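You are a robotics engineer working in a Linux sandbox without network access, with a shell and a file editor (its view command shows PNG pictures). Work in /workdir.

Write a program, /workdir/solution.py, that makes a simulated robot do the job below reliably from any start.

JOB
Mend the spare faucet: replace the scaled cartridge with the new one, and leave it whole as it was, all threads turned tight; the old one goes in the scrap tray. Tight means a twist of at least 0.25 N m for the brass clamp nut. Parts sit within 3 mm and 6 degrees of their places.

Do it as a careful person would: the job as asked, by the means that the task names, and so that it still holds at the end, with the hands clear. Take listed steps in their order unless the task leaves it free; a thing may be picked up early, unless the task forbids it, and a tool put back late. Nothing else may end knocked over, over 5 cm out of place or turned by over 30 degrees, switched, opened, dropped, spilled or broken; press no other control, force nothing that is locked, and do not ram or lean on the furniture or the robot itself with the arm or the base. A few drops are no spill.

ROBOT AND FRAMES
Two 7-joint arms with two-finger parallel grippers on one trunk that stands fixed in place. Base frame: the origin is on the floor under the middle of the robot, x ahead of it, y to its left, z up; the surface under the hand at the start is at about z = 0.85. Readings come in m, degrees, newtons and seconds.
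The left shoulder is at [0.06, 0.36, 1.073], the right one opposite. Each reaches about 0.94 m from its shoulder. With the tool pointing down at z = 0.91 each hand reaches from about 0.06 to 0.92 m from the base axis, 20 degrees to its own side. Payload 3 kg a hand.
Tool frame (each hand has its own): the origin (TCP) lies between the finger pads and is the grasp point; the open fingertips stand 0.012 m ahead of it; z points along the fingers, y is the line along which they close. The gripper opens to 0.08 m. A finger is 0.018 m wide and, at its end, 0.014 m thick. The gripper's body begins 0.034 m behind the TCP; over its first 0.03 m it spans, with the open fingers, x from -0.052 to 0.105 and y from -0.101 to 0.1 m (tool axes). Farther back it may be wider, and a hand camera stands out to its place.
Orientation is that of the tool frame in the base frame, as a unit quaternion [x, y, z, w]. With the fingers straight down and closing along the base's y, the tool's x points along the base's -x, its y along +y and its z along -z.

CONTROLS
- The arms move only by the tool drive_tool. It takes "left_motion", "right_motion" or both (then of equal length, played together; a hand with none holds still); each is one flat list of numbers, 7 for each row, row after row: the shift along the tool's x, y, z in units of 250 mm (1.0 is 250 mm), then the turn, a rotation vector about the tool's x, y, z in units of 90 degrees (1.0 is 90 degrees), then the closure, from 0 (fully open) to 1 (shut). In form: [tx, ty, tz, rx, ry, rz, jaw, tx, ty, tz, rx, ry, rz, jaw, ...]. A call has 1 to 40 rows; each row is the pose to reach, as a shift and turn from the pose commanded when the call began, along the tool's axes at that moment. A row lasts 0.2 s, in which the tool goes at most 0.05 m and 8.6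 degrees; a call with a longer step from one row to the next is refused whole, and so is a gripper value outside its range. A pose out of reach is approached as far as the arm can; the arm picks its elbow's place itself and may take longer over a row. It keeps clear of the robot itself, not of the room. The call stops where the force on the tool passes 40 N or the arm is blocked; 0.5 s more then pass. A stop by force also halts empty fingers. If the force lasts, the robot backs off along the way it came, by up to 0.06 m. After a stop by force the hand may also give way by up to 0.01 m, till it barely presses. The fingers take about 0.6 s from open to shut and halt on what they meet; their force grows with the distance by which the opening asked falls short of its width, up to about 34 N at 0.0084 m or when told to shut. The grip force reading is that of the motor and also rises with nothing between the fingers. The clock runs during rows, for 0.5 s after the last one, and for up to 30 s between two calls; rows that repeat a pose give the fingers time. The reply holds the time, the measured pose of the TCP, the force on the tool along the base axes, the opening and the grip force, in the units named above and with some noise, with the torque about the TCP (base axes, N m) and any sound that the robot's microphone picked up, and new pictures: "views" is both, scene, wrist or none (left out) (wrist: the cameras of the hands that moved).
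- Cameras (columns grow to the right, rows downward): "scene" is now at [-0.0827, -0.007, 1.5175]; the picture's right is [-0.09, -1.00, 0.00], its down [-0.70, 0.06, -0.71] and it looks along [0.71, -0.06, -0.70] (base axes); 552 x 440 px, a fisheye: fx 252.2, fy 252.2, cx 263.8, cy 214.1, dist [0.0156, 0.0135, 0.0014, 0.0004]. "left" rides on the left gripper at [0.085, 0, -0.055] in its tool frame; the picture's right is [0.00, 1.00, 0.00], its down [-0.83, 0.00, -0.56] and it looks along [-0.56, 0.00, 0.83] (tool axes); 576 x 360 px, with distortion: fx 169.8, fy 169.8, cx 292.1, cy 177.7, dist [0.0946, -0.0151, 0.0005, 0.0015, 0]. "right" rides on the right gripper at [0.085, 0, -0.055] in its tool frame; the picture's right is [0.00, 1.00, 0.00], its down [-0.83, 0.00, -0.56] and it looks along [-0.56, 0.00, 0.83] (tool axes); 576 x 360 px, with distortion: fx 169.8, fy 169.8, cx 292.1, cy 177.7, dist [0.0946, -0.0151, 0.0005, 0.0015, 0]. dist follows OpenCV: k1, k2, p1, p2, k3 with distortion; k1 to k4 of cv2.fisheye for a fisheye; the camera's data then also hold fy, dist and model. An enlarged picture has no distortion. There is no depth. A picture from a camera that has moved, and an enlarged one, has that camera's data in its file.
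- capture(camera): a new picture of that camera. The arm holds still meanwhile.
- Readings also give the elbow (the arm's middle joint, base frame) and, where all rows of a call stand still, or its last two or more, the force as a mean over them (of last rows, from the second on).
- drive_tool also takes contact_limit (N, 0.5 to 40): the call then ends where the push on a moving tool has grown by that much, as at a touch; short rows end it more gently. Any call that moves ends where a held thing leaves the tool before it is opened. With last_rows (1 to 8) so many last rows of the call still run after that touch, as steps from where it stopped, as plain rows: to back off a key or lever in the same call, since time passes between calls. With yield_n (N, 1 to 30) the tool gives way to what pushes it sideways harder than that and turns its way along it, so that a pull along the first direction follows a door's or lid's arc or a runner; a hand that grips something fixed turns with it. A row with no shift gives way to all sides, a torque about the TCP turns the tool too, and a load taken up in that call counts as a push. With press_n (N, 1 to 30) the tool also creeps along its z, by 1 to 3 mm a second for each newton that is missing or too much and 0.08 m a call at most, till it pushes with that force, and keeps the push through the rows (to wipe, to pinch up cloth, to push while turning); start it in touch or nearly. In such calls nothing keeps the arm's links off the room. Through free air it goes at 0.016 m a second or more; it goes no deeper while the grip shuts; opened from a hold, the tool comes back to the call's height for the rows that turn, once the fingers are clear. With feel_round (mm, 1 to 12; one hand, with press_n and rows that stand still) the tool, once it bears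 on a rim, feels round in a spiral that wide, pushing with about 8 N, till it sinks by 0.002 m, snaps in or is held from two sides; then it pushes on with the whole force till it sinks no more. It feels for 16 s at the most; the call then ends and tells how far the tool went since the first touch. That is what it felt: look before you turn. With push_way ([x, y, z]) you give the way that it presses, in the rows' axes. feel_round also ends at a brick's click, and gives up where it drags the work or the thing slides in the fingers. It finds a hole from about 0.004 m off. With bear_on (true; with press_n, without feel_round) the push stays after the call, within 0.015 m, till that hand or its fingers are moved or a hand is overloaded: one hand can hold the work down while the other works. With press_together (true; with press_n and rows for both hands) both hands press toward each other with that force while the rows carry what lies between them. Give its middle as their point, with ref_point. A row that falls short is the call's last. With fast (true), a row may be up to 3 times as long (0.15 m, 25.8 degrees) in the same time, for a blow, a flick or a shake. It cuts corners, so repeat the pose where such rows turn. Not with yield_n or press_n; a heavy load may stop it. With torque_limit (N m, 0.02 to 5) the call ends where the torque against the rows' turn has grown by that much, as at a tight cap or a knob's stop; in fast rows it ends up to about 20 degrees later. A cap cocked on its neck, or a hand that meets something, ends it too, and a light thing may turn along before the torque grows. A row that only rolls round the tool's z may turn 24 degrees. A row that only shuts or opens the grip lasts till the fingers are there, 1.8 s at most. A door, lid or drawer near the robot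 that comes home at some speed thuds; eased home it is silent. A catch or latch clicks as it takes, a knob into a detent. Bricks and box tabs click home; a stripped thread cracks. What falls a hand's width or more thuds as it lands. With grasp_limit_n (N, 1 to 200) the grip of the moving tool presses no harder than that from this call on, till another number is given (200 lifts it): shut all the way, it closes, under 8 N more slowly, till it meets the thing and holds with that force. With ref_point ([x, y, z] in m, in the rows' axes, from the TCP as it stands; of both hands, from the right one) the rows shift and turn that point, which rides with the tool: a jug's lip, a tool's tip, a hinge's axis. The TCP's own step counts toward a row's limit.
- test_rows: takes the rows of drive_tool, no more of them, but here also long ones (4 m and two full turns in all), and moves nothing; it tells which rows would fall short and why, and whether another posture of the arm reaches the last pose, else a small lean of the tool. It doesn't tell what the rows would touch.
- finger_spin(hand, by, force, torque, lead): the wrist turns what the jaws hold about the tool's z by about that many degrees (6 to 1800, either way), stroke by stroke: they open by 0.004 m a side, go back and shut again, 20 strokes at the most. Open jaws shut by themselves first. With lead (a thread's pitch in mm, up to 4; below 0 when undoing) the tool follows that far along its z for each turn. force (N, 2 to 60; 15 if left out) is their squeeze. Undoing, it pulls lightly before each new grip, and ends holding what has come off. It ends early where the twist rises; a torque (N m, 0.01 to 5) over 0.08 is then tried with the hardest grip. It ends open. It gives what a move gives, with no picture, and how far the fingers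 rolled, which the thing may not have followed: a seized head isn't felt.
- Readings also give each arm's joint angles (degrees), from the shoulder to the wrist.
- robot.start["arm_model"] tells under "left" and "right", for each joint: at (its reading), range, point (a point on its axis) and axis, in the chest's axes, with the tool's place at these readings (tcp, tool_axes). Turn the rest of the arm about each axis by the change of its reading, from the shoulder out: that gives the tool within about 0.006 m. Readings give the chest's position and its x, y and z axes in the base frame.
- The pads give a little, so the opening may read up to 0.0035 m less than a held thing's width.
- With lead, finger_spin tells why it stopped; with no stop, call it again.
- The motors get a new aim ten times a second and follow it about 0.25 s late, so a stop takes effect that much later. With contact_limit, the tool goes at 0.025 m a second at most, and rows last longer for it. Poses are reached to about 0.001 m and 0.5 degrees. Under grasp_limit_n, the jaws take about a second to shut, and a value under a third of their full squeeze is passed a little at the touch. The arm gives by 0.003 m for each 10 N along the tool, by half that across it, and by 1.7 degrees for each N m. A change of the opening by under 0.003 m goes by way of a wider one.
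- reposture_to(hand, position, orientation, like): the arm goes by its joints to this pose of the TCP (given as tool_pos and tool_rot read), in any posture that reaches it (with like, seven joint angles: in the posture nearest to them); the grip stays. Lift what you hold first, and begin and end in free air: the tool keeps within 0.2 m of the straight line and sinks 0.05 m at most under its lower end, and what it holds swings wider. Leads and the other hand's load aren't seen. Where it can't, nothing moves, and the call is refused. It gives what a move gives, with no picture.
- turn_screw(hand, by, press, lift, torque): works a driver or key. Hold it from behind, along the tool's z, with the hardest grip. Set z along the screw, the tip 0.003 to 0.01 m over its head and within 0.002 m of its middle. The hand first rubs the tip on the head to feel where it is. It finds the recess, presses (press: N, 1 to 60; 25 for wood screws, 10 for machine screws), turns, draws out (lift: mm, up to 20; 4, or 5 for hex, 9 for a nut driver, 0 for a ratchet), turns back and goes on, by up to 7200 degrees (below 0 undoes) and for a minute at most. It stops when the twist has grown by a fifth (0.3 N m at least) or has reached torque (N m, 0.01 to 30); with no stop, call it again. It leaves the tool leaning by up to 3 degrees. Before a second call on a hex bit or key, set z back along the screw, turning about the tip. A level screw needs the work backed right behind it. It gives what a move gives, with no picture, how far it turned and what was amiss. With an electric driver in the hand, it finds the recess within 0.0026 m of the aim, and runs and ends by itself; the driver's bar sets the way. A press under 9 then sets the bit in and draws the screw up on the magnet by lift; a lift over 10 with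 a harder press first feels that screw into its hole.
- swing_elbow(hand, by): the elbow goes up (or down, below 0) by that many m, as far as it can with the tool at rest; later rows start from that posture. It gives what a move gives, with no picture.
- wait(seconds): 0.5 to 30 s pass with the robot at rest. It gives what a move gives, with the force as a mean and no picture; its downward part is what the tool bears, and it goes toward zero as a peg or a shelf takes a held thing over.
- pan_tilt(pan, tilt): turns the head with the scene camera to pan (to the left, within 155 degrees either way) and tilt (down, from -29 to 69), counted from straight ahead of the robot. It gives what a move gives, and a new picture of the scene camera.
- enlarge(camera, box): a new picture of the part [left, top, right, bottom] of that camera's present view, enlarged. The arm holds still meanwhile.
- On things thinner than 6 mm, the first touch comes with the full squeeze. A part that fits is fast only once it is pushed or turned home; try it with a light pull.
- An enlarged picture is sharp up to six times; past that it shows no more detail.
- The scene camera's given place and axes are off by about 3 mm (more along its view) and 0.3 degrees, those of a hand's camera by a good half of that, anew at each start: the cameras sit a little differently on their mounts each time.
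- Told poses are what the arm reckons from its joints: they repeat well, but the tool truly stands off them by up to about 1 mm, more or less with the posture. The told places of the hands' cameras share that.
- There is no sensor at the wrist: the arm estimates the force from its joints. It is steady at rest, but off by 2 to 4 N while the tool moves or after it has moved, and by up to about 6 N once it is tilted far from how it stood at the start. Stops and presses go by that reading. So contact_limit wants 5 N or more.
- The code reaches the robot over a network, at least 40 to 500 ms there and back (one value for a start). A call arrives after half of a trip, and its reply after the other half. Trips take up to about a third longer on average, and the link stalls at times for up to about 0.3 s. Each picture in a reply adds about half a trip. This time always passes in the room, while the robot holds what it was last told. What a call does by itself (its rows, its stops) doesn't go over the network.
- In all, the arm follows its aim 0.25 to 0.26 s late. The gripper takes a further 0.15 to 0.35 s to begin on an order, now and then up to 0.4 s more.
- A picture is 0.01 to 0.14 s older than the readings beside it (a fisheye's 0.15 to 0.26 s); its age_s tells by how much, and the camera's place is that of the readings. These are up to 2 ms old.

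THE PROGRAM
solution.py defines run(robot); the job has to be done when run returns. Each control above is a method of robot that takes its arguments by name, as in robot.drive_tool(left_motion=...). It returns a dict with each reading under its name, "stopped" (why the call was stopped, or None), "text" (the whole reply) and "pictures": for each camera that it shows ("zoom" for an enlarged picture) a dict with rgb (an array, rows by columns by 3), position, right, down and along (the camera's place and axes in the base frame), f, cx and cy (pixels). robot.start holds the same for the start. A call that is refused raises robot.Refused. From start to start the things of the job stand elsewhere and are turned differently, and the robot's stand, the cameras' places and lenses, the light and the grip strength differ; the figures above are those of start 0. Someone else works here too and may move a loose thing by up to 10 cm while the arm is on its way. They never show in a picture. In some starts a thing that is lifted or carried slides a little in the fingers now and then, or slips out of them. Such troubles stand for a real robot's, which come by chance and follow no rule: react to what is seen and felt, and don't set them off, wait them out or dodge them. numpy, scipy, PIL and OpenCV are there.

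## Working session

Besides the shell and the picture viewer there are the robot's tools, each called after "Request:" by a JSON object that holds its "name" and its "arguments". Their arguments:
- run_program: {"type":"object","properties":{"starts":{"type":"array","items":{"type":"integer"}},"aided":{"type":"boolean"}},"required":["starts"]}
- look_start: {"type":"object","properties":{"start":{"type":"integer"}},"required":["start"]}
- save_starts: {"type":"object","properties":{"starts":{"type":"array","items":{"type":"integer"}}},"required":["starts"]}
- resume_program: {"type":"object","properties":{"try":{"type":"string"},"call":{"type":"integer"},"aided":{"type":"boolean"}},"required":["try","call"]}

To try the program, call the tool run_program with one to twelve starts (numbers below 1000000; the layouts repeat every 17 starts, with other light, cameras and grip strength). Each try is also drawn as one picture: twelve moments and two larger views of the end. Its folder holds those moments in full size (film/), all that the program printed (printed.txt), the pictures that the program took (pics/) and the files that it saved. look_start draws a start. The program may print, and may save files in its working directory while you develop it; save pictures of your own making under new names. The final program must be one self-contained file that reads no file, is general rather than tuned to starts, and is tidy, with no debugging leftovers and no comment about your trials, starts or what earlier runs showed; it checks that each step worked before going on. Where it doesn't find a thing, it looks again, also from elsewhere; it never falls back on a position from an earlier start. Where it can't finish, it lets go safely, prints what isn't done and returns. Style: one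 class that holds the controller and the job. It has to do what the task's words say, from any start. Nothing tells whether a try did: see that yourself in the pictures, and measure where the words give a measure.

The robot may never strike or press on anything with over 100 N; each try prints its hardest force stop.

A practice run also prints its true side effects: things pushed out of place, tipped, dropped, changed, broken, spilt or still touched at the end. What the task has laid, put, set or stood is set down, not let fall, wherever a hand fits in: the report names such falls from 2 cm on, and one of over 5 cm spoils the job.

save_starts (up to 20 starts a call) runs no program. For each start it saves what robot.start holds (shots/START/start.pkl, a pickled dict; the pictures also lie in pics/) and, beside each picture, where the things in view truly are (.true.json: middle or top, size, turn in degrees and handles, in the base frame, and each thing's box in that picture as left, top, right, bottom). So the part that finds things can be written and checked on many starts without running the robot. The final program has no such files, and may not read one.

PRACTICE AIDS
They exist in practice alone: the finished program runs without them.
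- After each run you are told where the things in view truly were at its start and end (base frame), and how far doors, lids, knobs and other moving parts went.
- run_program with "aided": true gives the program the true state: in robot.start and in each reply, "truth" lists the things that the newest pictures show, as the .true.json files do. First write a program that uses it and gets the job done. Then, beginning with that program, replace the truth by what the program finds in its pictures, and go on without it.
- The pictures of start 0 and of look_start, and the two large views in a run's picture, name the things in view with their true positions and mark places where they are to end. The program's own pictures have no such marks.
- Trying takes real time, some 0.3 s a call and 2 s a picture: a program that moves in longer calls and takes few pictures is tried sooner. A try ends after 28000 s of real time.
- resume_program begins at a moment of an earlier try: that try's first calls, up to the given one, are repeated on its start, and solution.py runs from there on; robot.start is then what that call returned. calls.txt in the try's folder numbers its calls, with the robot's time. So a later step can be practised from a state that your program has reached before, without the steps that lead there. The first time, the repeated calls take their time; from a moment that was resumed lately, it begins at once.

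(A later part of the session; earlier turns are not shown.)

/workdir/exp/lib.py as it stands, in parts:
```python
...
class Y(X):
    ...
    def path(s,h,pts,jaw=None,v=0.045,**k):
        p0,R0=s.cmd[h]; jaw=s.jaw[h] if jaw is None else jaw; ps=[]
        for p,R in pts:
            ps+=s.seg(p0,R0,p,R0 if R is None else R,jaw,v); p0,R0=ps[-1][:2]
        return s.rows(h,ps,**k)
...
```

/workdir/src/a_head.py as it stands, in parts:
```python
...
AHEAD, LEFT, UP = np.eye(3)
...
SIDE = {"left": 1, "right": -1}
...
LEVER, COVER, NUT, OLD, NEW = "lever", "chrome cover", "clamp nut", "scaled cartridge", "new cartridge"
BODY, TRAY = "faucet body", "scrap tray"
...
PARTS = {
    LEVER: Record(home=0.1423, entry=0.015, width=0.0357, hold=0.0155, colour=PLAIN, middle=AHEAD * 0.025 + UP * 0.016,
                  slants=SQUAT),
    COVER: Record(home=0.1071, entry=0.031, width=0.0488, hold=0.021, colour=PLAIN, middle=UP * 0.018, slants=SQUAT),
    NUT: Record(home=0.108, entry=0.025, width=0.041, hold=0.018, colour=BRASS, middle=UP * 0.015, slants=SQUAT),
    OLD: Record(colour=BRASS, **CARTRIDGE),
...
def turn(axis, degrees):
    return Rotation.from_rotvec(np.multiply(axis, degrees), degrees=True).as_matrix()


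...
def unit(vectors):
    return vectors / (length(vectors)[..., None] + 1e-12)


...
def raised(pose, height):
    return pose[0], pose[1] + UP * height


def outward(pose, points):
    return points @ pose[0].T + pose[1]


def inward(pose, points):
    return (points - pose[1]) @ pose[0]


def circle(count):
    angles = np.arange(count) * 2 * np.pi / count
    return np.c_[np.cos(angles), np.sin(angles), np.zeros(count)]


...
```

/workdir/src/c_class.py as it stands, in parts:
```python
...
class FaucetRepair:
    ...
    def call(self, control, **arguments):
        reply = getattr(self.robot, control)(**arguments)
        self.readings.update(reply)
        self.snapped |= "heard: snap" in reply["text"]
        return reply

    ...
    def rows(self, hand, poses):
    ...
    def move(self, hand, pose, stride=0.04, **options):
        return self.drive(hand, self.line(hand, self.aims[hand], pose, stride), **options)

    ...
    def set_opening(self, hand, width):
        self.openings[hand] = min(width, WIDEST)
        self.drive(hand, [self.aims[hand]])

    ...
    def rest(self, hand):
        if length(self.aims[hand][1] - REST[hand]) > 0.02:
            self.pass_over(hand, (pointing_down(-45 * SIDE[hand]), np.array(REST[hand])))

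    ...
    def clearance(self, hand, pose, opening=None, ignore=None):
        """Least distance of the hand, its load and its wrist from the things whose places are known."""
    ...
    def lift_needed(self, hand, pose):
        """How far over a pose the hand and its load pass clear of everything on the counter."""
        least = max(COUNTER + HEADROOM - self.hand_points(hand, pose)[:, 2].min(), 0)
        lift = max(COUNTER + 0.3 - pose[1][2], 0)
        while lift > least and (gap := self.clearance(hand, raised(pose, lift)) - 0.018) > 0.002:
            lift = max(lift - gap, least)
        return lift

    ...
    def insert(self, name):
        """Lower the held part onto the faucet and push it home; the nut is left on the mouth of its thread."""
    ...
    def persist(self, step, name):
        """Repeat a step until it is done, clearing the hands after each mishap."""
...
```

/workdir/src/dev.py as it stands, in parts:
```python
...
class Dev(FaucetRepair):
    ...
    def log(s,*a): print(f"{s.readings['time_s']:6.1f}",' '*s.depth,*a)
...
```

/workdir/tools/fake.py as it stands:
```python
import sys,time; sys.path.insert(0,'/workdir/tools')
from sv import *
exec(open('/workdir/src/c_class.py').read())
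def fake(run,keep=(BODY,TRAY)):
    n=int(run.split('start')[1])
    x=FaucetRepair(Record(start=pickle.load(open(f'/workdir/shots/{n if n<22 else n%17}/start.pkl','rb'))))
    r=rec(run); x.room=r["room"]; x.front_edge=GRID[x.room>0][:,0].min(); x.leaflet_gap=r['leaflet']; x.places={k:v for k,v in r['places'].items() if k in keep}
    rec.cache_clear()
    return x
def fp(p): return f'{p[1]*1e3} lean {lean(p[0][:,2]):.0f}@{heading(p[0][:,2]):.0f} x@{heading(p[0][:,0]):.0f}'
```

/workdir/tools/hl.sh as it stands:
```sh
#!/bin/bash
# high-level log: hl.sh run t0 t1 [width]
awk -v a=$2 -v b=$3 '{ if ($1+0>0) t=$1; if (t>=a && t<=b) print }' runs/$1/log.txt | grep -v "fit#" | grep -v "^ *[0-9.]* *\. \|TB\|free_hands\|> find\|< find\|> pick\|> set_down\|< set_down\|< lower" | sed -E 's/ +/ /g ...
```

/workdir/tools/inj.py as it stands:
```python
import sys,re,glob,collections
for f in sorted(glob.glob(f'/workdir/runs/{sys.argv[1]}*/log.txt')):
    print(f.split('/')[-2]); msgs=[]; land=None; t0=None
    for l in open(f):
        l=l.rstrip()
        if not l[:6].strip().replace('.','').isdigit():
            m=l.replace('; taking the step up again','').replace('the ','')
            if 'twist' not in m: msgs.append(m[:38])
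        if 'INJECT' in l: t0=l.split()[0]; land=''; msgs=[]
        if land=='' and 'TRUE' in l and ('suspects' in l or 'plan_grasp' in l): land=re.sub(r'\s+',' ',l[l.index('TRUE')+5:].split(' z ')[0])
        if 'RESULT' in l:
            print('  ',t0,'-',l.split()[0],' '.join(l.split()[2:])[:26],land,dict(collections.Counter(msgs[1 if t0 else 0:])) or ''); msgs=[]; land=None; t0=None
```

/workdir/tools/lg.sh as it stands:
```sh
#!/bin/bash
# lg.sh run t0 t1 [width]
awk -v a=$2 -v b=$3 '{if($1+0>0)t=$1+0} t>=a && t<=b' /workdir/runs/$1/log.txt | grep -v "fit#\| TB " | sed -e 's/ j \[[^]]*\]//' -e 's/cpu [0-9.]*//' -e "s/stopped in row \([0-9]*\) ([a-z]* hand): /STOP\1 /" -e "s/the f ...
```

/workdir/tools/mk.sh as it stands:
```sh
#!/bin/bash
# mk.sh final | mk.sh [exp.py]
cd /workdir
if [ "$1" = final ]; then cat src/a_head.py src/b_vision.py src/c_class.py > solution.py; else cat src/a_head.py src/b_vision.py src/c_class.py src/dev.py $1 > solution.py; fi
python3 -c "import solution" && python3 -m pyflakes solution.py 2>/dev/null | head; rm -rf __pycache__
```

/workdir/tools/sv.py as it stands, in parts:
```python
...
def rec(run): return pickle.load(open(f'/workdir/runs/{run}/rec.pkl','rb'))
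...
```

```bash
cd /workdir; tools/hl.sh 034_start310 190 330 200 | grep -v "suspects\|inspect"; grep -A8 "> nudge" runs/034_start310/log.txt | cut -c1-200
```

```text
 190.7 hunt#15 v[22, 23] 0.65 [630. 97.1 883.8] lean 20.9@-66 x@-92.6
 190.7 < examine lever (0.6512, [630. 97.1 883.8] lean 20.9@-66 x@-92.6) TRUE [633. 62. 887.] tilt 21 yaw -92.0
 190.7 < plan_grasp lever TRUE [633. 62. 887.] tilt 21 yaw -92.0
 190.7 > make_room lever (left, right)
 190.7 < plan_grasp lever TRUE [633. 62. 887.] tilt 21 yaw -92.0
 190.7 > plan_nudge lever (left, right)
 190.7 < plan_nudge lever (left, [662.6 -9.6 898.2] lean 130.0@29 x@29.1, [-38.9 69.9 0. ]) TRUE [633. 62. 887.] tilt 21 yaw -92.0
 190.7 > nudge lever left [662.6 -9.6 898.2] lean 130.0@29 x@29.1 [-38.9 69.9 0. ]
 224.8 MOVED faucet lever [0.633, 0.062, 0.887] 21 -> [0.614, 0.095, 0.887] 21
 226.2 < nudge lever TRUE [614. 95. 887.] tilt 21 yaw -116.0
 226.2 < make_room lever TRUE [614. 95. 887.] tilt 21 yaw -116.0
no hand could get at the lever; taking the step up again
 226.2 > take_off lever
 240.8 hunt#20 v[24, 25] 0.32 [ 666.8 132.3 1002. ] lean 49.9@-0 x@79.2
 256.7 > examine lever [631.2 68.2 890.7]
 262.8 hunt#21 v[28, 29] 0.64 [625.3 127.3 883.3] lean 21.7@-88 x@-115.6
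 262.8 < examine lever (0.6419, [625.3 127.3 883.3] lean 21.7@-88 x@-115.6) TRUE [614. 95. 887.] tilt 21 yaw -116.0
 262.8 < plan_grasp lever cost=387.4 hand=left tool=[603.2 71.6 895. ] lean 150.0@34 x@34.4 opening=0.05617 width=None TRUE [614. 95. 887.] tilt 21 yaw -116.0
 277.6 < confirm lever True TRUE [614. 95. 887.] tilt 21 yaw -116.0
 285.3 MOVED faucet lever [0.614, 0.095, 0.887] 21 -> [0.621, 0.087, 0.887] 22
 287.2 hunt#24 v[31] 0.81 [640.2 115.7 904.3] lean 17.7@-142 x@-144.3
 287.2 < in_hand True [44.5 -0.9 42. ] lean 11.9@175 x@1.8 
 287.2 < pick lever left TRUE [612. 96. 909.] tilt 19 yaw -145.0
 287.2 < plan_set_down ([656. 292. 850.], 180, 0) 
 287.2 > lower left [656. 292. 850.] 180 0
 292.6 < in_hand True [43.7 -0.7 43.5] lean 12.6@174 x@0.0 
 300.2 < confirm lever True TRUE [626. 291. 866.] tilt 0 yaw 180.0
 300.2 < plan_grasp lever cost=2.629 hand=left tool=[656.4 291.8 866.1] lean 179.9@90 x@-0.5 opening=0.05574 width=0.0357 TRUE [626. 291. 866.] tilt 0 yaw 180.0
 302.3 < confirm lever True TRUE [626. 291. 866.] tilt 0 yaw 180.0
 310.4 < in_hand True [ 0.9 0.1 15.7] lean 1.1@-138 x@-0.2 
 310.4 < pick lever left TRUE [626. 292. 897.] tilt 0 yaw -179.0
 310.4 < plan_set_down ([632. 292. 850.], 220, 0) 
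 310.4 > lower left [632. 292. 850.] 220 0
 312.9 < in_hand True [ 0.7 0.1 15.7] lean 1.4@-119 x@-0.5 
 320.8 < confirm lever True TRUE [608. 272. 866.] tilt 0 yaw -139.0
 320.8 < take_off lever True TRUE [608. 272. 866.] tilt 0 yaw -139.0
 190.7     > nudge lever left [662.6  -9.6 898.2] lean 130.0@29 x@29.1 [-38.9  69.9   0. ]
 212.9      . 54 drive l 16  [616.6 -35.9 944.6] y-150.9 t49.9 F [0.0, 1.5, 2.4] Tz 0.14 w 0.0 24.6 j [24, 31, 24, 103, -76, 62, -59] 
 213.9      . 55 drive l 2  [636.9 -24.4 925.4] y-150.8 t49.8 F [-1.3, -0.8, 3.1] Tz 0.21 w 0.0 24.9 j [23, 34, 23, 101, -78, 60, -58] 
 214.7      . 56 drive l 1  [636.5 -24.1 925. ] y-150.8 t49.8 F [-0.4, 0.2, 3.2] Tz 0.08 w 0.0 24.8 j [23, 34, 23, 102, -78, 60, -58] 
 215.5      . 57 drive l 1  [636.1 -24.7 923.8] y-150.9 t50.5 F [-0.5, 1.2, 2.5] Tz -0.01 w 0.0 25.1 j [24, 34, 22, 101, -79, 60, -58] 
 218.8      . 58 drive l 14 {'contact_limit': 8} [663.   -9.7 898.2] y-150.8 t50.5 F [-3.4, -0.5, 3.9] Tz 0.16 w 0.0 24.7 j [21, 38, 22, 98, -82, 58, -58] 
 224.8      MOVED faucet lever [0.633, 0.062, 0.887] 21 -> [0.614, 0.095, 0.887] 21
 224.8      . 59 drive l 27 {'contact_limit': 8} [624.1  60.3 897.8] y-150.9 t50.5 F [-1.7, -0.9, 2.3] Tz 0.13 w 0.0 24.9 j [17, 28, 21, 115, -86, 52, -51] 
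 226.2      . 60 drive l 4  [577.1  34.4 942.7] y-150.9 t50.5 F [-0.4, 0.4, 0.9] Tz 0.21 w 0.0 25.5 j [19, 20, 24, 120, -79, 56, -53] 
```

```bash
cd /workdir; cp -r src /tmp/src_034; cat > exp/dropstand.py <<'EOF'

# practice only: let go of the load beside the spout
LIMIT=2700
def job(x):
    rng=np.random.default_rng(int(abs(sum(x.robot.start['left_tool_pos']))*1e4)+int(x.lenses['scene']['f']*100))
    armed=[0]; inner=x.travel
    def travel(hand,pose):
        if armed[0] and hand in x.held:
            armed[0]-=1
            B=x.places[BODY]
            p=(turn(UP,rng.uniform(-40,40))@x.aims[hand][0],outward(B,np.array([rng.uniform(.035,.11),-rng.uniform(.012,.025)-PARTS[x.held[hand].name].width/2,.06])))
            q=raised(p,x.lift_needed(hand,p)); inner(hand,q)
            while q[1][2]>p[1][2] and x.clearance(hand,raised(q,-.002),x.readings[f'{hand}_width']+0.012)>.004: q=raised(q,-.002)
            x.move(hand,q,0.01)
            x.log('INJECT',x.held[hand].name)
            a=x.aims[hand]; w=x.readings[f'{hand}_width']+0.012
            x.openings[hand]=w; x.call('drive_tool',**x.rows(hand,[a,a,a]))
            x.move(hand,raised(a,0.06))
            x.set_opening(hand,0); x.set_opening(hand,0)
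        inner(hand,pose)
    x.travel=travel
    inner_recover=x.recover; count=[0]
    def recover():
        count[0]+=1; inner_recover()
        if count[0]>7: count[0]=-9; raise ValueError('given up')
    x.recover=recover
    x.persist(x.survey,NEW)
    for step,name in [(x.take_off,n) for n in (LEVER,COVER,NUT)]+[(x.scrap,OLD)]:
        armed[0]=1; count[0]=0; t=x.readings['time_s']
        try:
            x.persist(step,name); x.log('RESULT ok',name,round(x.readings['time_s']-t))
        except Exception as e:
            x.log('RESULT FAIL',name,e); FAILS.append(f'{name}: {e}')
            break
    for h in SIDE: x.rest(h)
FAILS=[]
_run=run
def run(robot):
    with contextlib.redirect_stdout(None): _run(robot)
    print(FAILS)
EOF
tools/mk.sh exp/dropstand.py
```

```text
(no output)
```

Request:
{"name": "run_program", "arguments": {"starts": [1,3,7,9,11,12,14,16], "aided": true}}

```text
start 1: the program ran to its end; ended at 757 s after 323 calls; force stops 0; side effects: none; picture: runs/035_start1/film.png
truly, at the start (base frame, m): faucet body middle [0.749, 0.098, 0.907], turned -72.0 degrees; cartridge middle [0.524, -0.013, 0.88], turned 89.0 degrees; chrome cover middle [0.737, 0.133, 0.975], turned -72.0 degrees; faucet lever middle [0.747, 0.103, 1.009], turned -72.0 degrees; spare scrap top [0.77, -0.24, 0.854], turned -90.0 degrees; side plate middle [0.575, -0.28, 0.86], turned -90.0 degrees; scrap tray middle [0.77, -0.24, 0.865], turned -90.0 degrees; spares pad middle [0.54, 0.13, 0.853], turned -90.0 degrees; faucet leaflet middle [0.988, -0.123, 0.983], turned -96.0 degrees
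truly, at the end (base frame, m): faucet body middle [0.749, 0.098, 0.907], turned -72.0 degrees; cartridge middle [0.524, -0.013, 0.88], turned 89.0 degrees; brass clamp nut middle [0.523, 0.244, 0.864], turned -56.0 degrees; chrome cover middle [0.656, -0.056, 0.867], turned -77.0 degrees; faucet lever middle [0.591, 0.027, 0.866], turned 160.0 degrees; scaled cartridge middle [0.771, -0.238, 0.884], turned -82.0 degrees; spare scrap top [0.77, -0.24, 0.854], turned -90.0 degrees; side plate middle [0.575, -0.28, 0.86], turned -90.0 degrees
[]

start 3: the program ran to its end; ended at 839 s after 321 calls; force stops 1, the hardest at 40 N; side effects: none; picture: runs/035_start3/film.png
truly, at the start (base frame, m): faucet body middle [0.654, 0.175, 0.907], turned -96.0 degrees; cartridge middle [0.524, 0.14, 0.88], turned -133.0 degrees; chrome cover middle [0.658, 0.211, 0.975], turned -96.0 degrees; faucet lever middle [0.655, 0.18, 1.009], turned -96.0 degrees; spare scrap top [0.67, -0.14, 0.854], turned -90.0 degrees; side plate middle [0.475, -0.18, 0.86], turned -90.0 degrees; scrap tray middle [0.67, -0.14, 0.865], turned -90.0 degrees; spares pad middle [0.44, 0.23, 0.853], turned -90.0 degrees
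truly, at the end (base frame, m): faucet body middle [0.654, 0.175, 0.907], turned -96.0 degrees; cartridge middle [0.524, 0.14, 0.88], turned -133.0 degrees; brass clamp nut middle [0.608, 0.004, 0.864], turned 24.0 degrees; chrome cover middle [0.548, 0.292, 0.867], turned -89.0 degrees; faucet lever middle [0.508, 0.037, 0.866], turned -122.0 degrees; scaled cartridge middle [0.671, -0.138, 0.884], turned -111.0 degrees; spare scrap top [0.67, -0.14, 0.854], turned -90.0 degrees; dish rack middle [0.59, -0.58, 0.913], turned -90.0 degrees; spares pad middle [0.44, 0.23, 0.853], turned -90.0 degrees; side plate middle [0.475, -0.18, 0.86], turned -90.0 degrees
[]

start 7: the program ran to its end; ended at 608 s after 301 calls; force stops 0; side effects: none; picture: runs/035_start7/film.png
truly, at the start (base frame, m): faucet body middle [0.623, 0.135, 0.907], turned -107.0 degrees; cartridge middle [0.385, 0.148, 0.886], turned -13.0 degrees; chrome cover middle [0.634, 0.17, 0.975], turned -107.0 degrees; faucet lever middle [0.625, 0.14, 1.009], turned -107.0 degrees; spare scrap top [0.67, -0.14, 0.854], turned -90.0 degrees; scrap tray middle [0.67, -0.14, 0.865], turned -90.0 degrees; spares pad middle [0.436, 0.151, 0.853], turned -84.0 degrees; faucet leaflet middle [0.868, 0.037, 0.983], turned -83.0 degrees; side plate middle [0.475, -0.18, 0.86], turned -90.0 degrees
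truly, at the end (base frame, m): faucet body middle [0.623, 0.135, 0.907], turned -107.0 degrees; cartridge middle [0.385, 0.148, 0.886], turned -13.0 degrees; brass clamp nut middle [0.572, 0.303, 0.864], turned -31.0 degrees; chrome cover middle [0.477, 0.039, 0.867], turned -99.0 degrees; faucet lever middle [0.53, 0.226, 0.866], turned -80.0 degrees; scaled cartridge middle [0.672, -0.142, 0.884], turned -126.0 degrees; spare scrap top [0.67, -0.14, 0.854], turned -90.0 degrees; dish rack middle [0.59, -0.58, 0.913], turned -90.0 degrees; side plate middle [0.475, -0.18, 0.86], turned -90.0 degrees
[]

start 9: the program ran to its end; ended at 607 s after 268 calls; force stops 0; side effects: none; picture: runs/035_start9/film.png
truly, at the start (base frame, m): faucet body middle [0.594, 0.049, 0.907], turned -115.0 degrees; cartridge middle [0.318, 0.189, 0.886], turned 43.0 degrees; chrome cover middle [0.61, 0.082, 0.975], turned -115.0 degrees; faucet lever middle [0.596, 0.054, 1.009], turned -115.0 degrees; spare scrap top [0.62, -0.19, 0.854], turned -90.0 degrees; scrap tray middle [0.62, -0.19, 0.865], turned -90.0 degrees; side plate middle [0.425, -0.23, 0.86], turned -90.0 degrees; faucet leaflet middle [0.834, -0.087, 0.983], turned -86.0 degrees; spares pad middle [0.368, 0.186, 0.853], turned -88.0 degrees
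truly, at the end (base frame, m): faucet body middle [0.594, 0.049, 0.907], turned -115.0 degrees; cartridge middle [0.318, 0.189, 0.886], turned 43.0 degrees; brass clamp nut middle [0.608, 0.232, 0.864], turned -89.0 degrees; chrome cover middle [0.523, 0.197, 0.867], turned -76.0 degrees; faucet lever middle [0.459, 0.115, 0.866], turned -161.0 degrees; scaled cartridge middle [0.621, -0.194, 0.884], turned -102.0 degrees; spare scrap top [0.62, -0.19, 0.854], turned -90.0 degrees; dish rack middle [0.54, -0.63, 0.913], turned -90.0 degrees; side plate middle [0.425, -0.23, 0.86], turned -90.0 degrees
[]

start 11: the program ran to its end; ended at 817 s after 324 calls; force stops 0; side effects: none; picture: runs/035_start11/film.png
truly, at the start (base frame, m): faucet body middle [0.771, 0.221, 0.907], turned -84.0 degrees; cartridge middle [0.528, 0.361, 0.88], turned -80.0 degrees; chrome cover middle [0.767, 0.257, 0.975], turned -84.0 degrees; faucet lever middle [0.77, 0.226, 1.009], turned -84.0 degrees; spare scrap top [0.82, -0.09, 0.854], turned -90.0 degrees; side plate middle [0.625, -0.13, 0.86], turned -90.0 degrees; scrap tray middle [0.82, -0.09, 0.865], turned -90.0 degrees
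truly, at the end (base frame, m): faucet body middle [0.771, 0.221, 0.907], turned -84.0 degrees; cartridge middle [0.528, 0.361, 0.88], turned -80.0 degrees; brass clamp nut middle [0.582, 0.108, 0.864], turned -44.0 degrees; chrome cover middle [0.67, 0.076, 0.867], turned -104.0 degrees; faucet lever middle [0.615, 0.171, 0.866], turned 159.0 degrees; scaled cartridge middle [0.787, -0.091, 0.884], turned -148.0 degrees; spare scrap top [0.82, -0.09, 0.854], turned -90.0 degrees; spares pad middle [0.59, 0.28, 0.853], turned -90.0 degrees; dish rack middle [0.74, -0.53, 0.913], turned -90.0 degrees
[]

start 12: the program ran to its end; ended at 759 s after 339 calls; force stops 0; side effects: none; picture: runs/035_start12/film.png
truly, at the start (base frame, m): faucet body middle [0.567, 0.167, 0.907], turned -91.0 degrees; cartridge middle [0.426, 0.197, 0.886], turned -169.0 degrees; chrome cover middle [0.568, 0.203, 0.975], turned -91.0 degrees; faucet lever middle [0.568, 0.172, 1.009], turned -91.0 degrees; spare scrap top [0.62, -0.09, 0.854], turned -90.0 degrees; scrap tray middle [0.62, -0.09, 0.865], turned -90.0 degrees; side plate middle [0.425, -0.13, 0.86], turned -90.0 degrees; faucet leaflet middle [0.851, 0.076, 0.983], turned -85.0 degrees; spares pad middle [0.387, 0.169, 0.853], turned -77.0 degrees
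truly, at the end (base frame, m): faucet body middle [0.568, 0.167, 0.907], turned -91.0 degrees; cartridge middle [0.426, 0.197, 0.886], turned -169.0 degrees; brass clamp nut middle [0.441, 0.064, 0.864], turned 27.0 degrees; chrome cover middle [0.56, 0.352, 0.867], turned -114.0 degrees; faucet lever middle [0.463, 0.313, 0.866], turned 40.0 degrees; scaled cartridge middle [0.62, -0.092, 0.884], turned -47.0 degrees; spare scrap top [0.62, -0.09, 0.854], turned -90.0 degrees; dish rack middle [0.54, -0.53, 0.913], turned -90.0 degrees
[]

start 14: the program ran to its end; ended at 814 s after 310 calls; force stops 0; side effects: none; picture: runs/035_start14/film.png
truly, at the start (base frame, m): faucet body middle [0.638, 0.103, 0.907], turned -82.0 degrees; cartridge middle [0.465, 0.066, 0.88], turned 143.0 degrees; chrome cover middle [0.633, 0.139, 0.975], turned -82.0 degrees; faucet lever middle [0.637, 0.108, 1.009], turned -82.0 degrees; spare scrap top [0.67, -0.19, 0.854], turned -90.0 degrees; scrap tray middle [0.67, -0.19, 0.865], turned -90.0 degrees; side plate middle [0.475, -0.23, 0.86], turned -90.0 degrees; faucet leaflet middle [0.854, -0.083, 0.983], turned -87.0 degrees
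truly, at the end (base frame, m): faucet body middle [0.638, 0.103, 0.907], turned -82.0 degrees; cartridge middle [0.465, 0.066, 0.88], turned 143.0 degrees; brass clamp nut middle [0.656, 0.074, 0.891], turned 31.0 degrees; chrome cover middle [0.549, 0.257, 0.867], turned -15.0 degrees; faucet lever middle [0.507, -0.026, 0.866], turned -100.0 degrees; scaled cartridge middle [0.633, 0.139, 0.977], turned -82.0 degrees; spare scrap top [0.67, -0.19, 0.854], turned -90.0 degrees; dish rack middle [0.59, -0.63, 0.913], turned -90.0 degrees; side plate middle [0.475, -0.23, 0.86], turned -90.0 degrees
['clamp nut: given up']

start 16: the program ran to its end; ended at 579 s after 266 calls; force stops 0; side effects: none; picture: runs/035_start16/film.png
truly, at the start (base frame, m): faucet body middle [0.6, 0.055, 0.907], turned -98.0 degrees; cartridge middle [0.406, 0.17, 0.886], turned -97.0 degrees; chrome cover middle [0.605, 0.092, 0.975], turned -98.0 degrees; faucet lever middle [0.601, 0.061, 1.009], turned -98.0 degrees; spare scrap top [0.67, -0.24, 0.854], turned -90.0 degrees; scrap tray middle [0.67, -0.24, 0.865], turned -90.0 degrees; side plate middle [0.475, -0.28, 0.86], turned -90.0 degrees; faucet leaflet middle [0.882, -0.098, 0.983], turned -98.0 degrees; spares pad middle [0.43, 0.146, 0.853], turned -92.0 degrees
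truly, at the end (base frame, m): faucet body middle [0.6, 0.055, 0.907], turned -98.0 degrees; cartridge middle [0.406, 0.17, 0.886], turned -97.0 degrees; brass clamp nut middle [0.595, 0.22, 0.864], turned 66.0 degrees; chrome cover middle [0.524, -0.104, 0.867], turned -24.0 degrees; faucet lever middle [0.437, 0.001, 0.866], turned -120.0 degrees; scaled cartridge middle [0.671, -0.242, 0.884], turned -82.0 degrees; spare scrap top [0.67, -0.24, 0.854], turned -90.0 degrees; side plate middle [0.475, -0.28, 0.86], turned -90.0 degrees; dish rack middle [0.59, -0.68, 0.913], turned -90.0 degrees
[]
```

```bash
cd /workdir; python3 tools/inj.py 035 | cut -c1-220; grep -c "> nudge" runs/035_*/log.txt; grep -n -B6 -A3 "40 N\|force on" runs/035_start3/log.txt | grep -v fit# | cut -c1-230 | head -24
```

```text
035_start1
   104.3 - 291.9 ok lever 215 [738. -11. 893.] tilt 0 yaw -81.0 {'lever is no longer where it was': 1}
   368.1 - 433.4 ok chrome cover 142 [730. 22. 894.] tilt 0 yaw -103.0 
   501.5 - 568.8 ok clamp nut 135 [713. 84. 891.] tilt 0 yaw -51.0 
   613.7 - 752.0 ok scaled cartridge 183 [717. 85. 906.] tilt 0 yaw -48.0 
035_start11
   125.4 - 349.2 ok lever 256 [783. 106. 880.] tilt 91 yaw -107.0 {'left hand fell short of its aim': 1}
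   379.8 - 447.7 ok chrome cover 98 [733. 190. 894.] tilt 0 yaw -113.0 
   522.3 - 591.1 ok clamp nut 143 [734. 204. 891.] tilt 0 yaw -52.0 
   635.2 - 810.9 ok scaled cartridge 220 [740. 216. 906.] tilt 0 yaw -58.0 
035_start12
   77.9 - 404.6 ok lever 350 [542. 70. 893.] tilt 0 yaw -75.0 
   426.6 - 505.6 ok chrome cover 101 [528. 127. 894.] tilt 0 yaw -102.0 
   560.7 - 647.8 ok clamp nut 142 [529. 148. 891.] tilt 0 yaw -13.0 
   672.1 - 754.6 ok scaled cartridge 107 [534. 123. 906.] tilt 0 yaw -53.0 
035_start14
   86.0 - 179.7 ok lever 117 [611. -1. 893.] tilt 0 yaw -95.0 
   203.5 - 262.1 ok chrome cover 82 [594. 96. 894.] tilt 0 yaw -84.0 
   321.3 - 779.9 FAIL clamp nut given up [620. 75. 891.] tilt 0 yaw -34.0 {'no hand could get at clamp nut': 7}
035_start16
   98.6 - 201.0 ok lever 129 [543. -5. 893.] tilt 0 yaw -130.0 
   225.3 - 286.2 ok chrome cover 85 [556. 8. 894.] tilt 0 yaw -100.0 
   362.8 - 445.4 ok clamp nut 159 [537. 19. 891.] tilt 0 yaw -3.0 
   484.2 - 574.9 ok scaled cartridge 130 [564. 48. 907.] tilt 0 yaw -83.0 
035_start3
   94.4 - 473.9 ok lever 406 [618. 149. 893.] tilt 0 yaw -83.0 {'no hand could get at lever': 2, 'stopped in row 11 (left hand): force o': 1}
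   498.7 - 560.8 ok chrome cover 87 [603. 128. 894.] tilt 0 yaw -94.0 
   636.9 - 712.1 ok clamp nut 151 [614. 139. 891.] tilt 0 yaw -32.0 
   741.7 - 834.4 ok scaled cartridge 122 [624. 145. 906.] tilt 0 yaw -107.0 
035_start7
   83.5 - 214.2 ok lever 154 [562. 80. 890.] tilt 90 yaw -80.0 
   236.9 - 321.2 ok chrome cover 107 [581. 139. 894.] tilt 0 yaw -97.0 
   391.1 - 474.6 ok clamp nut 153 [578. 105. 891.] tilt 0 yaw -21.0 
   503.6 - 604.0 ok scaled cartridge 129 [579. 111. 906.] tilt 0 yaw -130.0 
035_start9
   105.0 - 237.9 ok lever 163 [521. 42. 893.] tilt 0 yaw -154.0 
   262.9 - 327.5 ok chrome cover 90 [522. 7. 894.] tilt 0 yaw -83.0 
   394.9 - 491.9 ok clamp nut 164 [544. 24. 891.] tilt 0 yaw -68.0 
   522.7 - 603.4 ok scaled cartridge 112 [540. 13. 906.] tilt 0 yaw -109.0 
runs/035_start1/log.txt:0
runs/035_start11/log.txt:0
runs/035_start12/log.txt:0
runs/035_start14/log.txt:5
runs/035_start16/log.txt:0
runs/035_start3/log.txt:2
runs/035_start7/log.txt:0
runs/035_start9/log.txt:0
188- 362.6    < plan_set_down ([500.  28. 850.], 0, 10)  cpu 0.0 
189- 362.6    > lower left [500.  28. 850.] 0 10
190- 366.0     . 118 drive l 9  [499.3  28.3 932.7] y0.1 t13.6 F [3.0, 1.0, 1.0] Tz -0.06 w 0.0353 27.7 j [60, 9, -22, 134, -11, 27, 48] 
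192- 366.0      hunt#37 v[43] 0.75 [490.9  28.5 923.7] lean 46.2@-0 x@-26.6
193- 366.0     < in_hand True [10.1  0.1  6.5] lean 59.7@-1 x@-34.5 cpu 2.1 
194: 371.6     . 120 drive l 11 {'contact_limit': 10} [498.2  27.6 884.7] y0.1 t45.5 F [0.2, 1.7, -0.8] Tz -0.25 w 0.0353 28.1 j [111, 50, -77, 138, -61, -14, 120] stopped in row 11 (left hand): the force on the tool passed its li
195:stopped in row 11 (left hand): the force on the tool passed its limit at 40 N (the readings are from after the stop); the commanded pose is now the measured one; taking the step up again
196- 371.6  > free_hands <bound method traced.<locals>.f of <<run_path>.Dev object at 0x7f0db92d1d30>>
197- 371.6   > set_down left
198- 371.6    < plan_set_down ([500.  28. 850.], 0, 28)  cpu 0.0 
199- 371.6    > lower left [500.  28. 850.] 0 28
200- 373.6     . 121 drive l 5  [498.   28.2 940.9] y-0.4 t32.0 F [0.1, 1.7, -0.5] Tz -0.14 w 0.0349 28.2 j [104, 14, -67, 140, -38, 11, 76] 
202- 373.6     < in_hand True [ 9.5 -0.2  6.9] lean 61.9@1 x@-34.9 cpu 0.2 
203- 377.1     . 123 drive l 11 {'contact_limit': 10} [496.4  28.  889.1] y-0.4 t33.8 F [-0.2, 1.1, 1.4] Tz -0.2 w 0.0349 27.8 j [99, 26, -61, 141, -35, 1, 79] 
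204: 380.7     . 124 drive l 19 {'contact_limit': 5} [496.6  27.5 869.1] y-0.4 t34.3 F [0.1, 1.6, 1.1] Tz -0.14 w 0.0349 27.3 j [97, 31, -59, 140, -33, -3, 81] stopped in row 13 (left hand): the force on the tool changed by as muc
205- 382.1     . 125 drive l 1  [496.6  27.6 869.1] y-0.2 t34.3 F [0.2, 1.5, 0.5] Tz -0.16 w 0.0529 0.0 j [97, 31, -59, 140, -33, -3, 81] 
206- 383.8     . 126 drive l 4  [457.2  27.4 926.5] y-0.4 t34.2 F [1.1, 2.2, -1.2] Tz -0.2 w 0.0529 0.0 j [121, 20, -80, 146, -37, 6, 81] 
207- 383.8    < lower   cpu 0.2 
--
247- 459.7    < plan_set_down ([524.  64. 850.], 240, 0)  cpu 0.0 
248- 459.7    > lower left [524.  64. 850.] 240 0
249- 464.6     . 151 drive l 17  [524.5  63.7 933.4] y-119.8 t0.9 F [-0.7, -0.5, 0.9] Tz 0.08 w 0.0356 27.9 j [54, 12, -21, 127, 5, 42, -91] 
251- 464.6     < in_hand True [ 0.1  0.2 17.8] lean 0.4@98 x@-2.4 cpu 0.2 
252- 468.3     . 153 drive l 11 {'contact_limit': 10} [523.9  63.8 881.7] y-119.7 t0.7 F [0.4, 0.6, 0.2] Tz 0.09 w 0.0356 27.8 j [54, 18, -21, 127, 10, 36, -94] 
```

```bash
cd /workdir; t=$(grep "INJECT clamp" runs/035_start14/log.txt | awk '{print $1}'); tools/hl.sh 035_start14 $t 900 190 | grep -v "suspects\|inspect\|hunt#\|take_off\|make_room\|> exam\|> plan_n" | head -40
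```

```text
 321.3 INJECT nut
the nut slipped out of the fingers; taking the step up again
 352.1 < examine nut (0.8194, [619.5 75. 876.7] lean 0.5@-143 x@0.0) TRUE [620. 75. 891.] tilt 0 yaw -34.0
 352.1 < plan_grasp nut TRUE [620. 75. 891.] tilt 0 yaw -34.0
 352.1 < plan_grasp nut TRUE [620. 75. 891.] tilt 0 yaw -34.0
 352.1 < plan_nudge nut (left, [572.2 77.8 895.1] lean 130.0@22 x@22.2, [ 50.7 -21.3 0. ]) TRUE [620. 75. 891.] tilt 0 yaw -34.0
 352.1 > nudge nut left [572.2 77.8 895.1] lean 130.0@22 x@22.2 [ 50.7 -21.3 0. ]
 393.8 MOVED brass nut [0.62, 0.075, 0.891] 0 -> [0.629, 0.073, 0.891] 0
 395.2 < nudge nut TRUE [629. 73. 891.] tilt 0 yaw -17.0
no hand could get at the nut; taking the step up again
 429.2 < examine nut (0.9224, [629.2 73.1 875.9] lean 0.1@-32 x@-0.0) TRUE [629. 73. 891.] tilt 0 yaw -17.0
 429.2 < plan_grasp nut TRUE [629. 73. 891.] tilt 0 yaw -17.0
 429.2 < plan_grasp nut TRUE [629. 73. 891.] tilt 0 yaw -17.0
 429.2 < plan_nudge nut (left, [586.1 67.8 894.9] lean 140.0@22 x@22.2, [29.8 3.8 0. ]) TRUE [629. 73. 891.] tilt 0 yaw -17.0
 429.2 > nudge nut left [586.1 67.8 894.9] lean 140.0@22 x@22.2 [29.8 3.8 0. ]
 471.9 MOVED brass nut [0.629, 0.073, 0.891] 0 -> [0.633, 0.072, 0.891] 0
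 473.3 < nudge nut TRUE [633. 72. 891.] tilt 0 yaw -10.0
no hand could get at the nut; taking the step up again
 506.0 < examine nut (0.9345, [632.6 71.8 876. ] lean 0.2@-122 x@0.0) TRUE [633. 72. 891.] tilt 0 yaw -10.0
 506.0 < plan_grasp nut TRUE [633. 72. 891.] tilt 0 yaw -10.0
 506.0 < plan_grasp nut TRUE [633. 72. 891.] tilt 0 yaw -10.0
 506.0 < plan_nudge nut (left, [589.1 66.3 894.6] lean 130.0@22 x@22.3, [29.8 3.8 0. ]) TRUE [633. 72. 891.] tilt 0 yaw -10.0
 506.0 > nudge nut left [589.1 66.3 894.6] lean 130.0@22 x@22.3 [29.8 3.8 0. ]
 546.5 MOVED brass nut [0.633, 0.072, 0.891] 0 -> [0.637, 0.071, 0.891] 0
 547.9 < nudge nut TRUE [637. 71. 891.] tilt 0 yaw -1.0
no hand could get at the nut; taking the step up again
 580.7 < examine nut (0.9321, [636.4 71. 876. ] lean 0.2@-138 x@-0.0) TRUE [637. 71. 891.] tilt 0 yaw -1.0
 580.7 < plan_grasp nut TRUE [637. 71. 891.] tilt 0 yaw -1.0
 580.7 < plan_nudge nut (left, [593. 65.4 894.6] lean 130.0@22 x@22.4, [29.7 3.9 0. ]) TRUE [637. 71. 891.] tilt 0 yaw -1.0
 580.7 > nudge nut left [593. 65.4 894.6] lean 130.0@22 x@22.4 [29.7 3.9 0. ]
 617.5 MOVED brass nut [0.637, 0.071, 0.891] 0 -> [0.641, 0.071, 0.891] 0
 618.9 < nudge nut TRUE [641. 71. 891.] tilt 0 yaw 10.0
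no hand could get at the nut; taking the step up again
 651.6 < examine nut (0.935, [641.1 71.3 876.1] lean 0.5@-114 x@-0.1) TRUE [641. 71. 891.] tilt 0 yaw 10.0
 651.6 < plan_grasp nut TRUE [641. 71. 891.] tilt 0 yaw 10.0
 651.6 < plan_nudge nut (left, [594.1 73.9 894.5] lean 130.0@22 x@22.2, [ 27.7 -11.6 0. ]) TRUE [641. 71. 891.] tilt 0 yaw 10.0
 651.6 > nudge nut left [594.1 73.9 894.5] lean 130.0@22 x@22.2 [ 27.7 -11.6 0. ]
 692.6 MOVED brass nut [0.641, 0.071, 0.891] 0 -> [0.656, 0.074, 0.891] 0
 694.0 < nudge nut TRUE [656. 74. 891.] tilt 0 yaw 31.0
no hand could get at the nut; taking the step up again
```

```bash
cd /workdir; tools/lg.sh 035_start14 429 474 330 | grep " drive" | cut -c1-330; tools/hl.sh 035_start3 94 474 170 | grep "nudge\|plan_grasp\|in_hand\|again" | head -30
```

```text
 429.2 . 211 drive l 31 [ 677.9 48.4 1002.7] y149.7 t0.2 F [0.3, -0.2, 0.4] Tz 0.02 w 0.08 0.0 
 463.7 . 213 drive l 14 [544.3 50.8 950.2] y-157.8 t40.3 F [0.9, 1.0, 0.7] Tz -0.08 w 0.0 27.5 
 464.9 . 214 drive l 3 [561.9 58. 926.8] y-157.9 t40.1 F [1.4, -0.1, 2.1] Tz -0.12 w 0.0 27.1 
 465.7 . 215 drive l 1 [561.7 58. 927. ] y-157.9 t40.1 F [1.4, 0.0, 1.8] Tz -0.08 w 0.0 27.4 
 466.5 . 216 drive l 1 [562.3 57.9 925.6] y-158.0 t39.7 F [1.8, 0.2, 1.7] Tz -0.04 w 0.0 27.5 
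 469.9 . 217 drive l 14 {cl: 8} [586.3 67.3 894.9] y-158.0 t39.7 F [-0.7, 1.2, 1.3] Tz -0.06 w 0.0 26.9 
 471.9 . 218 drive l 11 {cl: 8} [596.7 67.1 894.3] y-158.5 t39.5 F [-0.4, 0.7, 0.6] Tz -0.34 w 0.0 27.4 STOP7 touch
 473.3 . 219 drive l 4 [555.4 51.9 948.5] y-157.9 t39.6 F [0.1, 1.5, -0.2] Tz -0.21 w 0.0 27.3 
the lever slipped out of the fingers; taking the step up again
 134.0 < plan_grasp lever TRUE [618. 149. 893.] tilt 0 yaw -83.0
 134.0 < plan_grasp lever TRUE [618. 149. 893.] tilt 0 yaw -83.0
 134.0 > plan_nudge lever (left, right)
 134.0 < plan_nudge lever (left, [605.2 216.8 894.9] lean 152.0@-6 x@173.8, [ -3.2 -29.8 0. ]) TRUE [618. 149. 893.] tilt 0 yaw -83.0
 134.0 > nudge lever left [605.2 216.8 894.9] lean 152.0@-6 x@173.8 [ -3.2 -29.8 0. ]
 178.6 < nudge lever TRUE [622. 124. 893.] tilt 0 yaw -75.0
no hand could get at the lever; taking the step up again
 215.2 < plan_grasp lever TRUE [622. 124. 893.] tilt 0 yaw -75.0
 215.2 < plan_grasp lever TRUE [622. 124. 893.] tilt 0 yaw -75.0
 215.2 > plan_nudge lever (left, right)
 215.2 < plan_nudge lever (right, [608. 205.7 894.7] lean 130.0@-6 x@-6.0, [ -3.1 -29.8 0. ]) TRUE [622. 124. 893.] tilt 0 yaw -75.0
 215.2 > nudge lever right [608. 205.7 894.7] lean 130.0@-6 x@-6.0 [ -3.1 -29.8 0. ]
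 266.3 < nudge lever TRUE [625. 113. 893.] tilt 0 yaw -68.0
no hand could get at the lever; taking the step up again
 332.9 < plan_grasp lever cost=399.9 hand=left tool=[613.4 143. 892.4] lean 160.0@-7 x@172.8 opening=0.08 width=None TRUE [625. 113. 893.] tilt 0 yaw -68.0
 362.6 < in_hand True [ 5.5 0.4 14.2] lean 23.6@-1 x@-66.1 
 366.0 < in_hand True [10.1 0.1 6.5] lean 59.7@-1 x@-34.5 
 373.6 < in_hand True [ 9.5 -0.2 6.9] lean 61.9@1 x@-34.9 
 429.1 < plan_grasp lever cost=7.96 hand=left tool=[495.3 21.5 873.5] lean 158.2@132 x@158.1 opening=0.05673 width=0.0357 TRUE [522. 9. 861.] tilt 21 yaw -23.0
 459.7 < in_hand True [-0.4 0. 18.1] lean 0.9@111 x@-1.6 
 464.6 < in_hand True [ 0.1 0.2 17.8] lean 0.4@98 x@-2.4 
```

```bash
cd /workdir; cat > /tmp/sp.py <<'EOF'
import sys,json; sys.path.insert(0,'/workdir/tools')
from fake import *
r=rec('035_start14'); B=r['places'][BODY]
vs=[v for v in r['views'] if v['by']=='examine' and 420<v['t']<780]
out=[]
for v in (vs[0],vs[1],vs[-1],vs[-2]):
    j=v['pic']; o=cv2.resize(j['rgb'][...,::-1].copy(),None,fx=1.3,fy=1.3,interpolation=cv2.INTER_CUBIC); o=(255*(o/255.)**.6).astype('u1')
    R=np.array([j[k] for k in('right','down','along')]); e=v['eye']
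    def q(p):
        s=(outward(B,np.array(p)/1e3)-e)@R.T; return tuple(((np.array([j['cx'],j['cy']])+j['f']*s[:2]/s[2])*1.3).astype(int).tolist())
    ax=turn(LEFT,-14)@AHEAD
    for x in (30,45,60,80,100,120):
        c=np.array([x,0,80+(x-88)*.249]); n=unit(np.cross(ax,inward(B,e)*1e3-c))
        for rr,col in((10.5,(0,255,0)),(14,(0,0,255))):
            for s in(-1,1): cv2.circle(o,q(c+s*rr*n),2,col,-1)
    out.append(o)
cv2.imwrite('/workdir/v/a.png',np.vstack([np.hstack(out[:2]),np.hstack(out[2:])]))
EOF
python3 /tmp/sp.py
```

```text
(no output)
```

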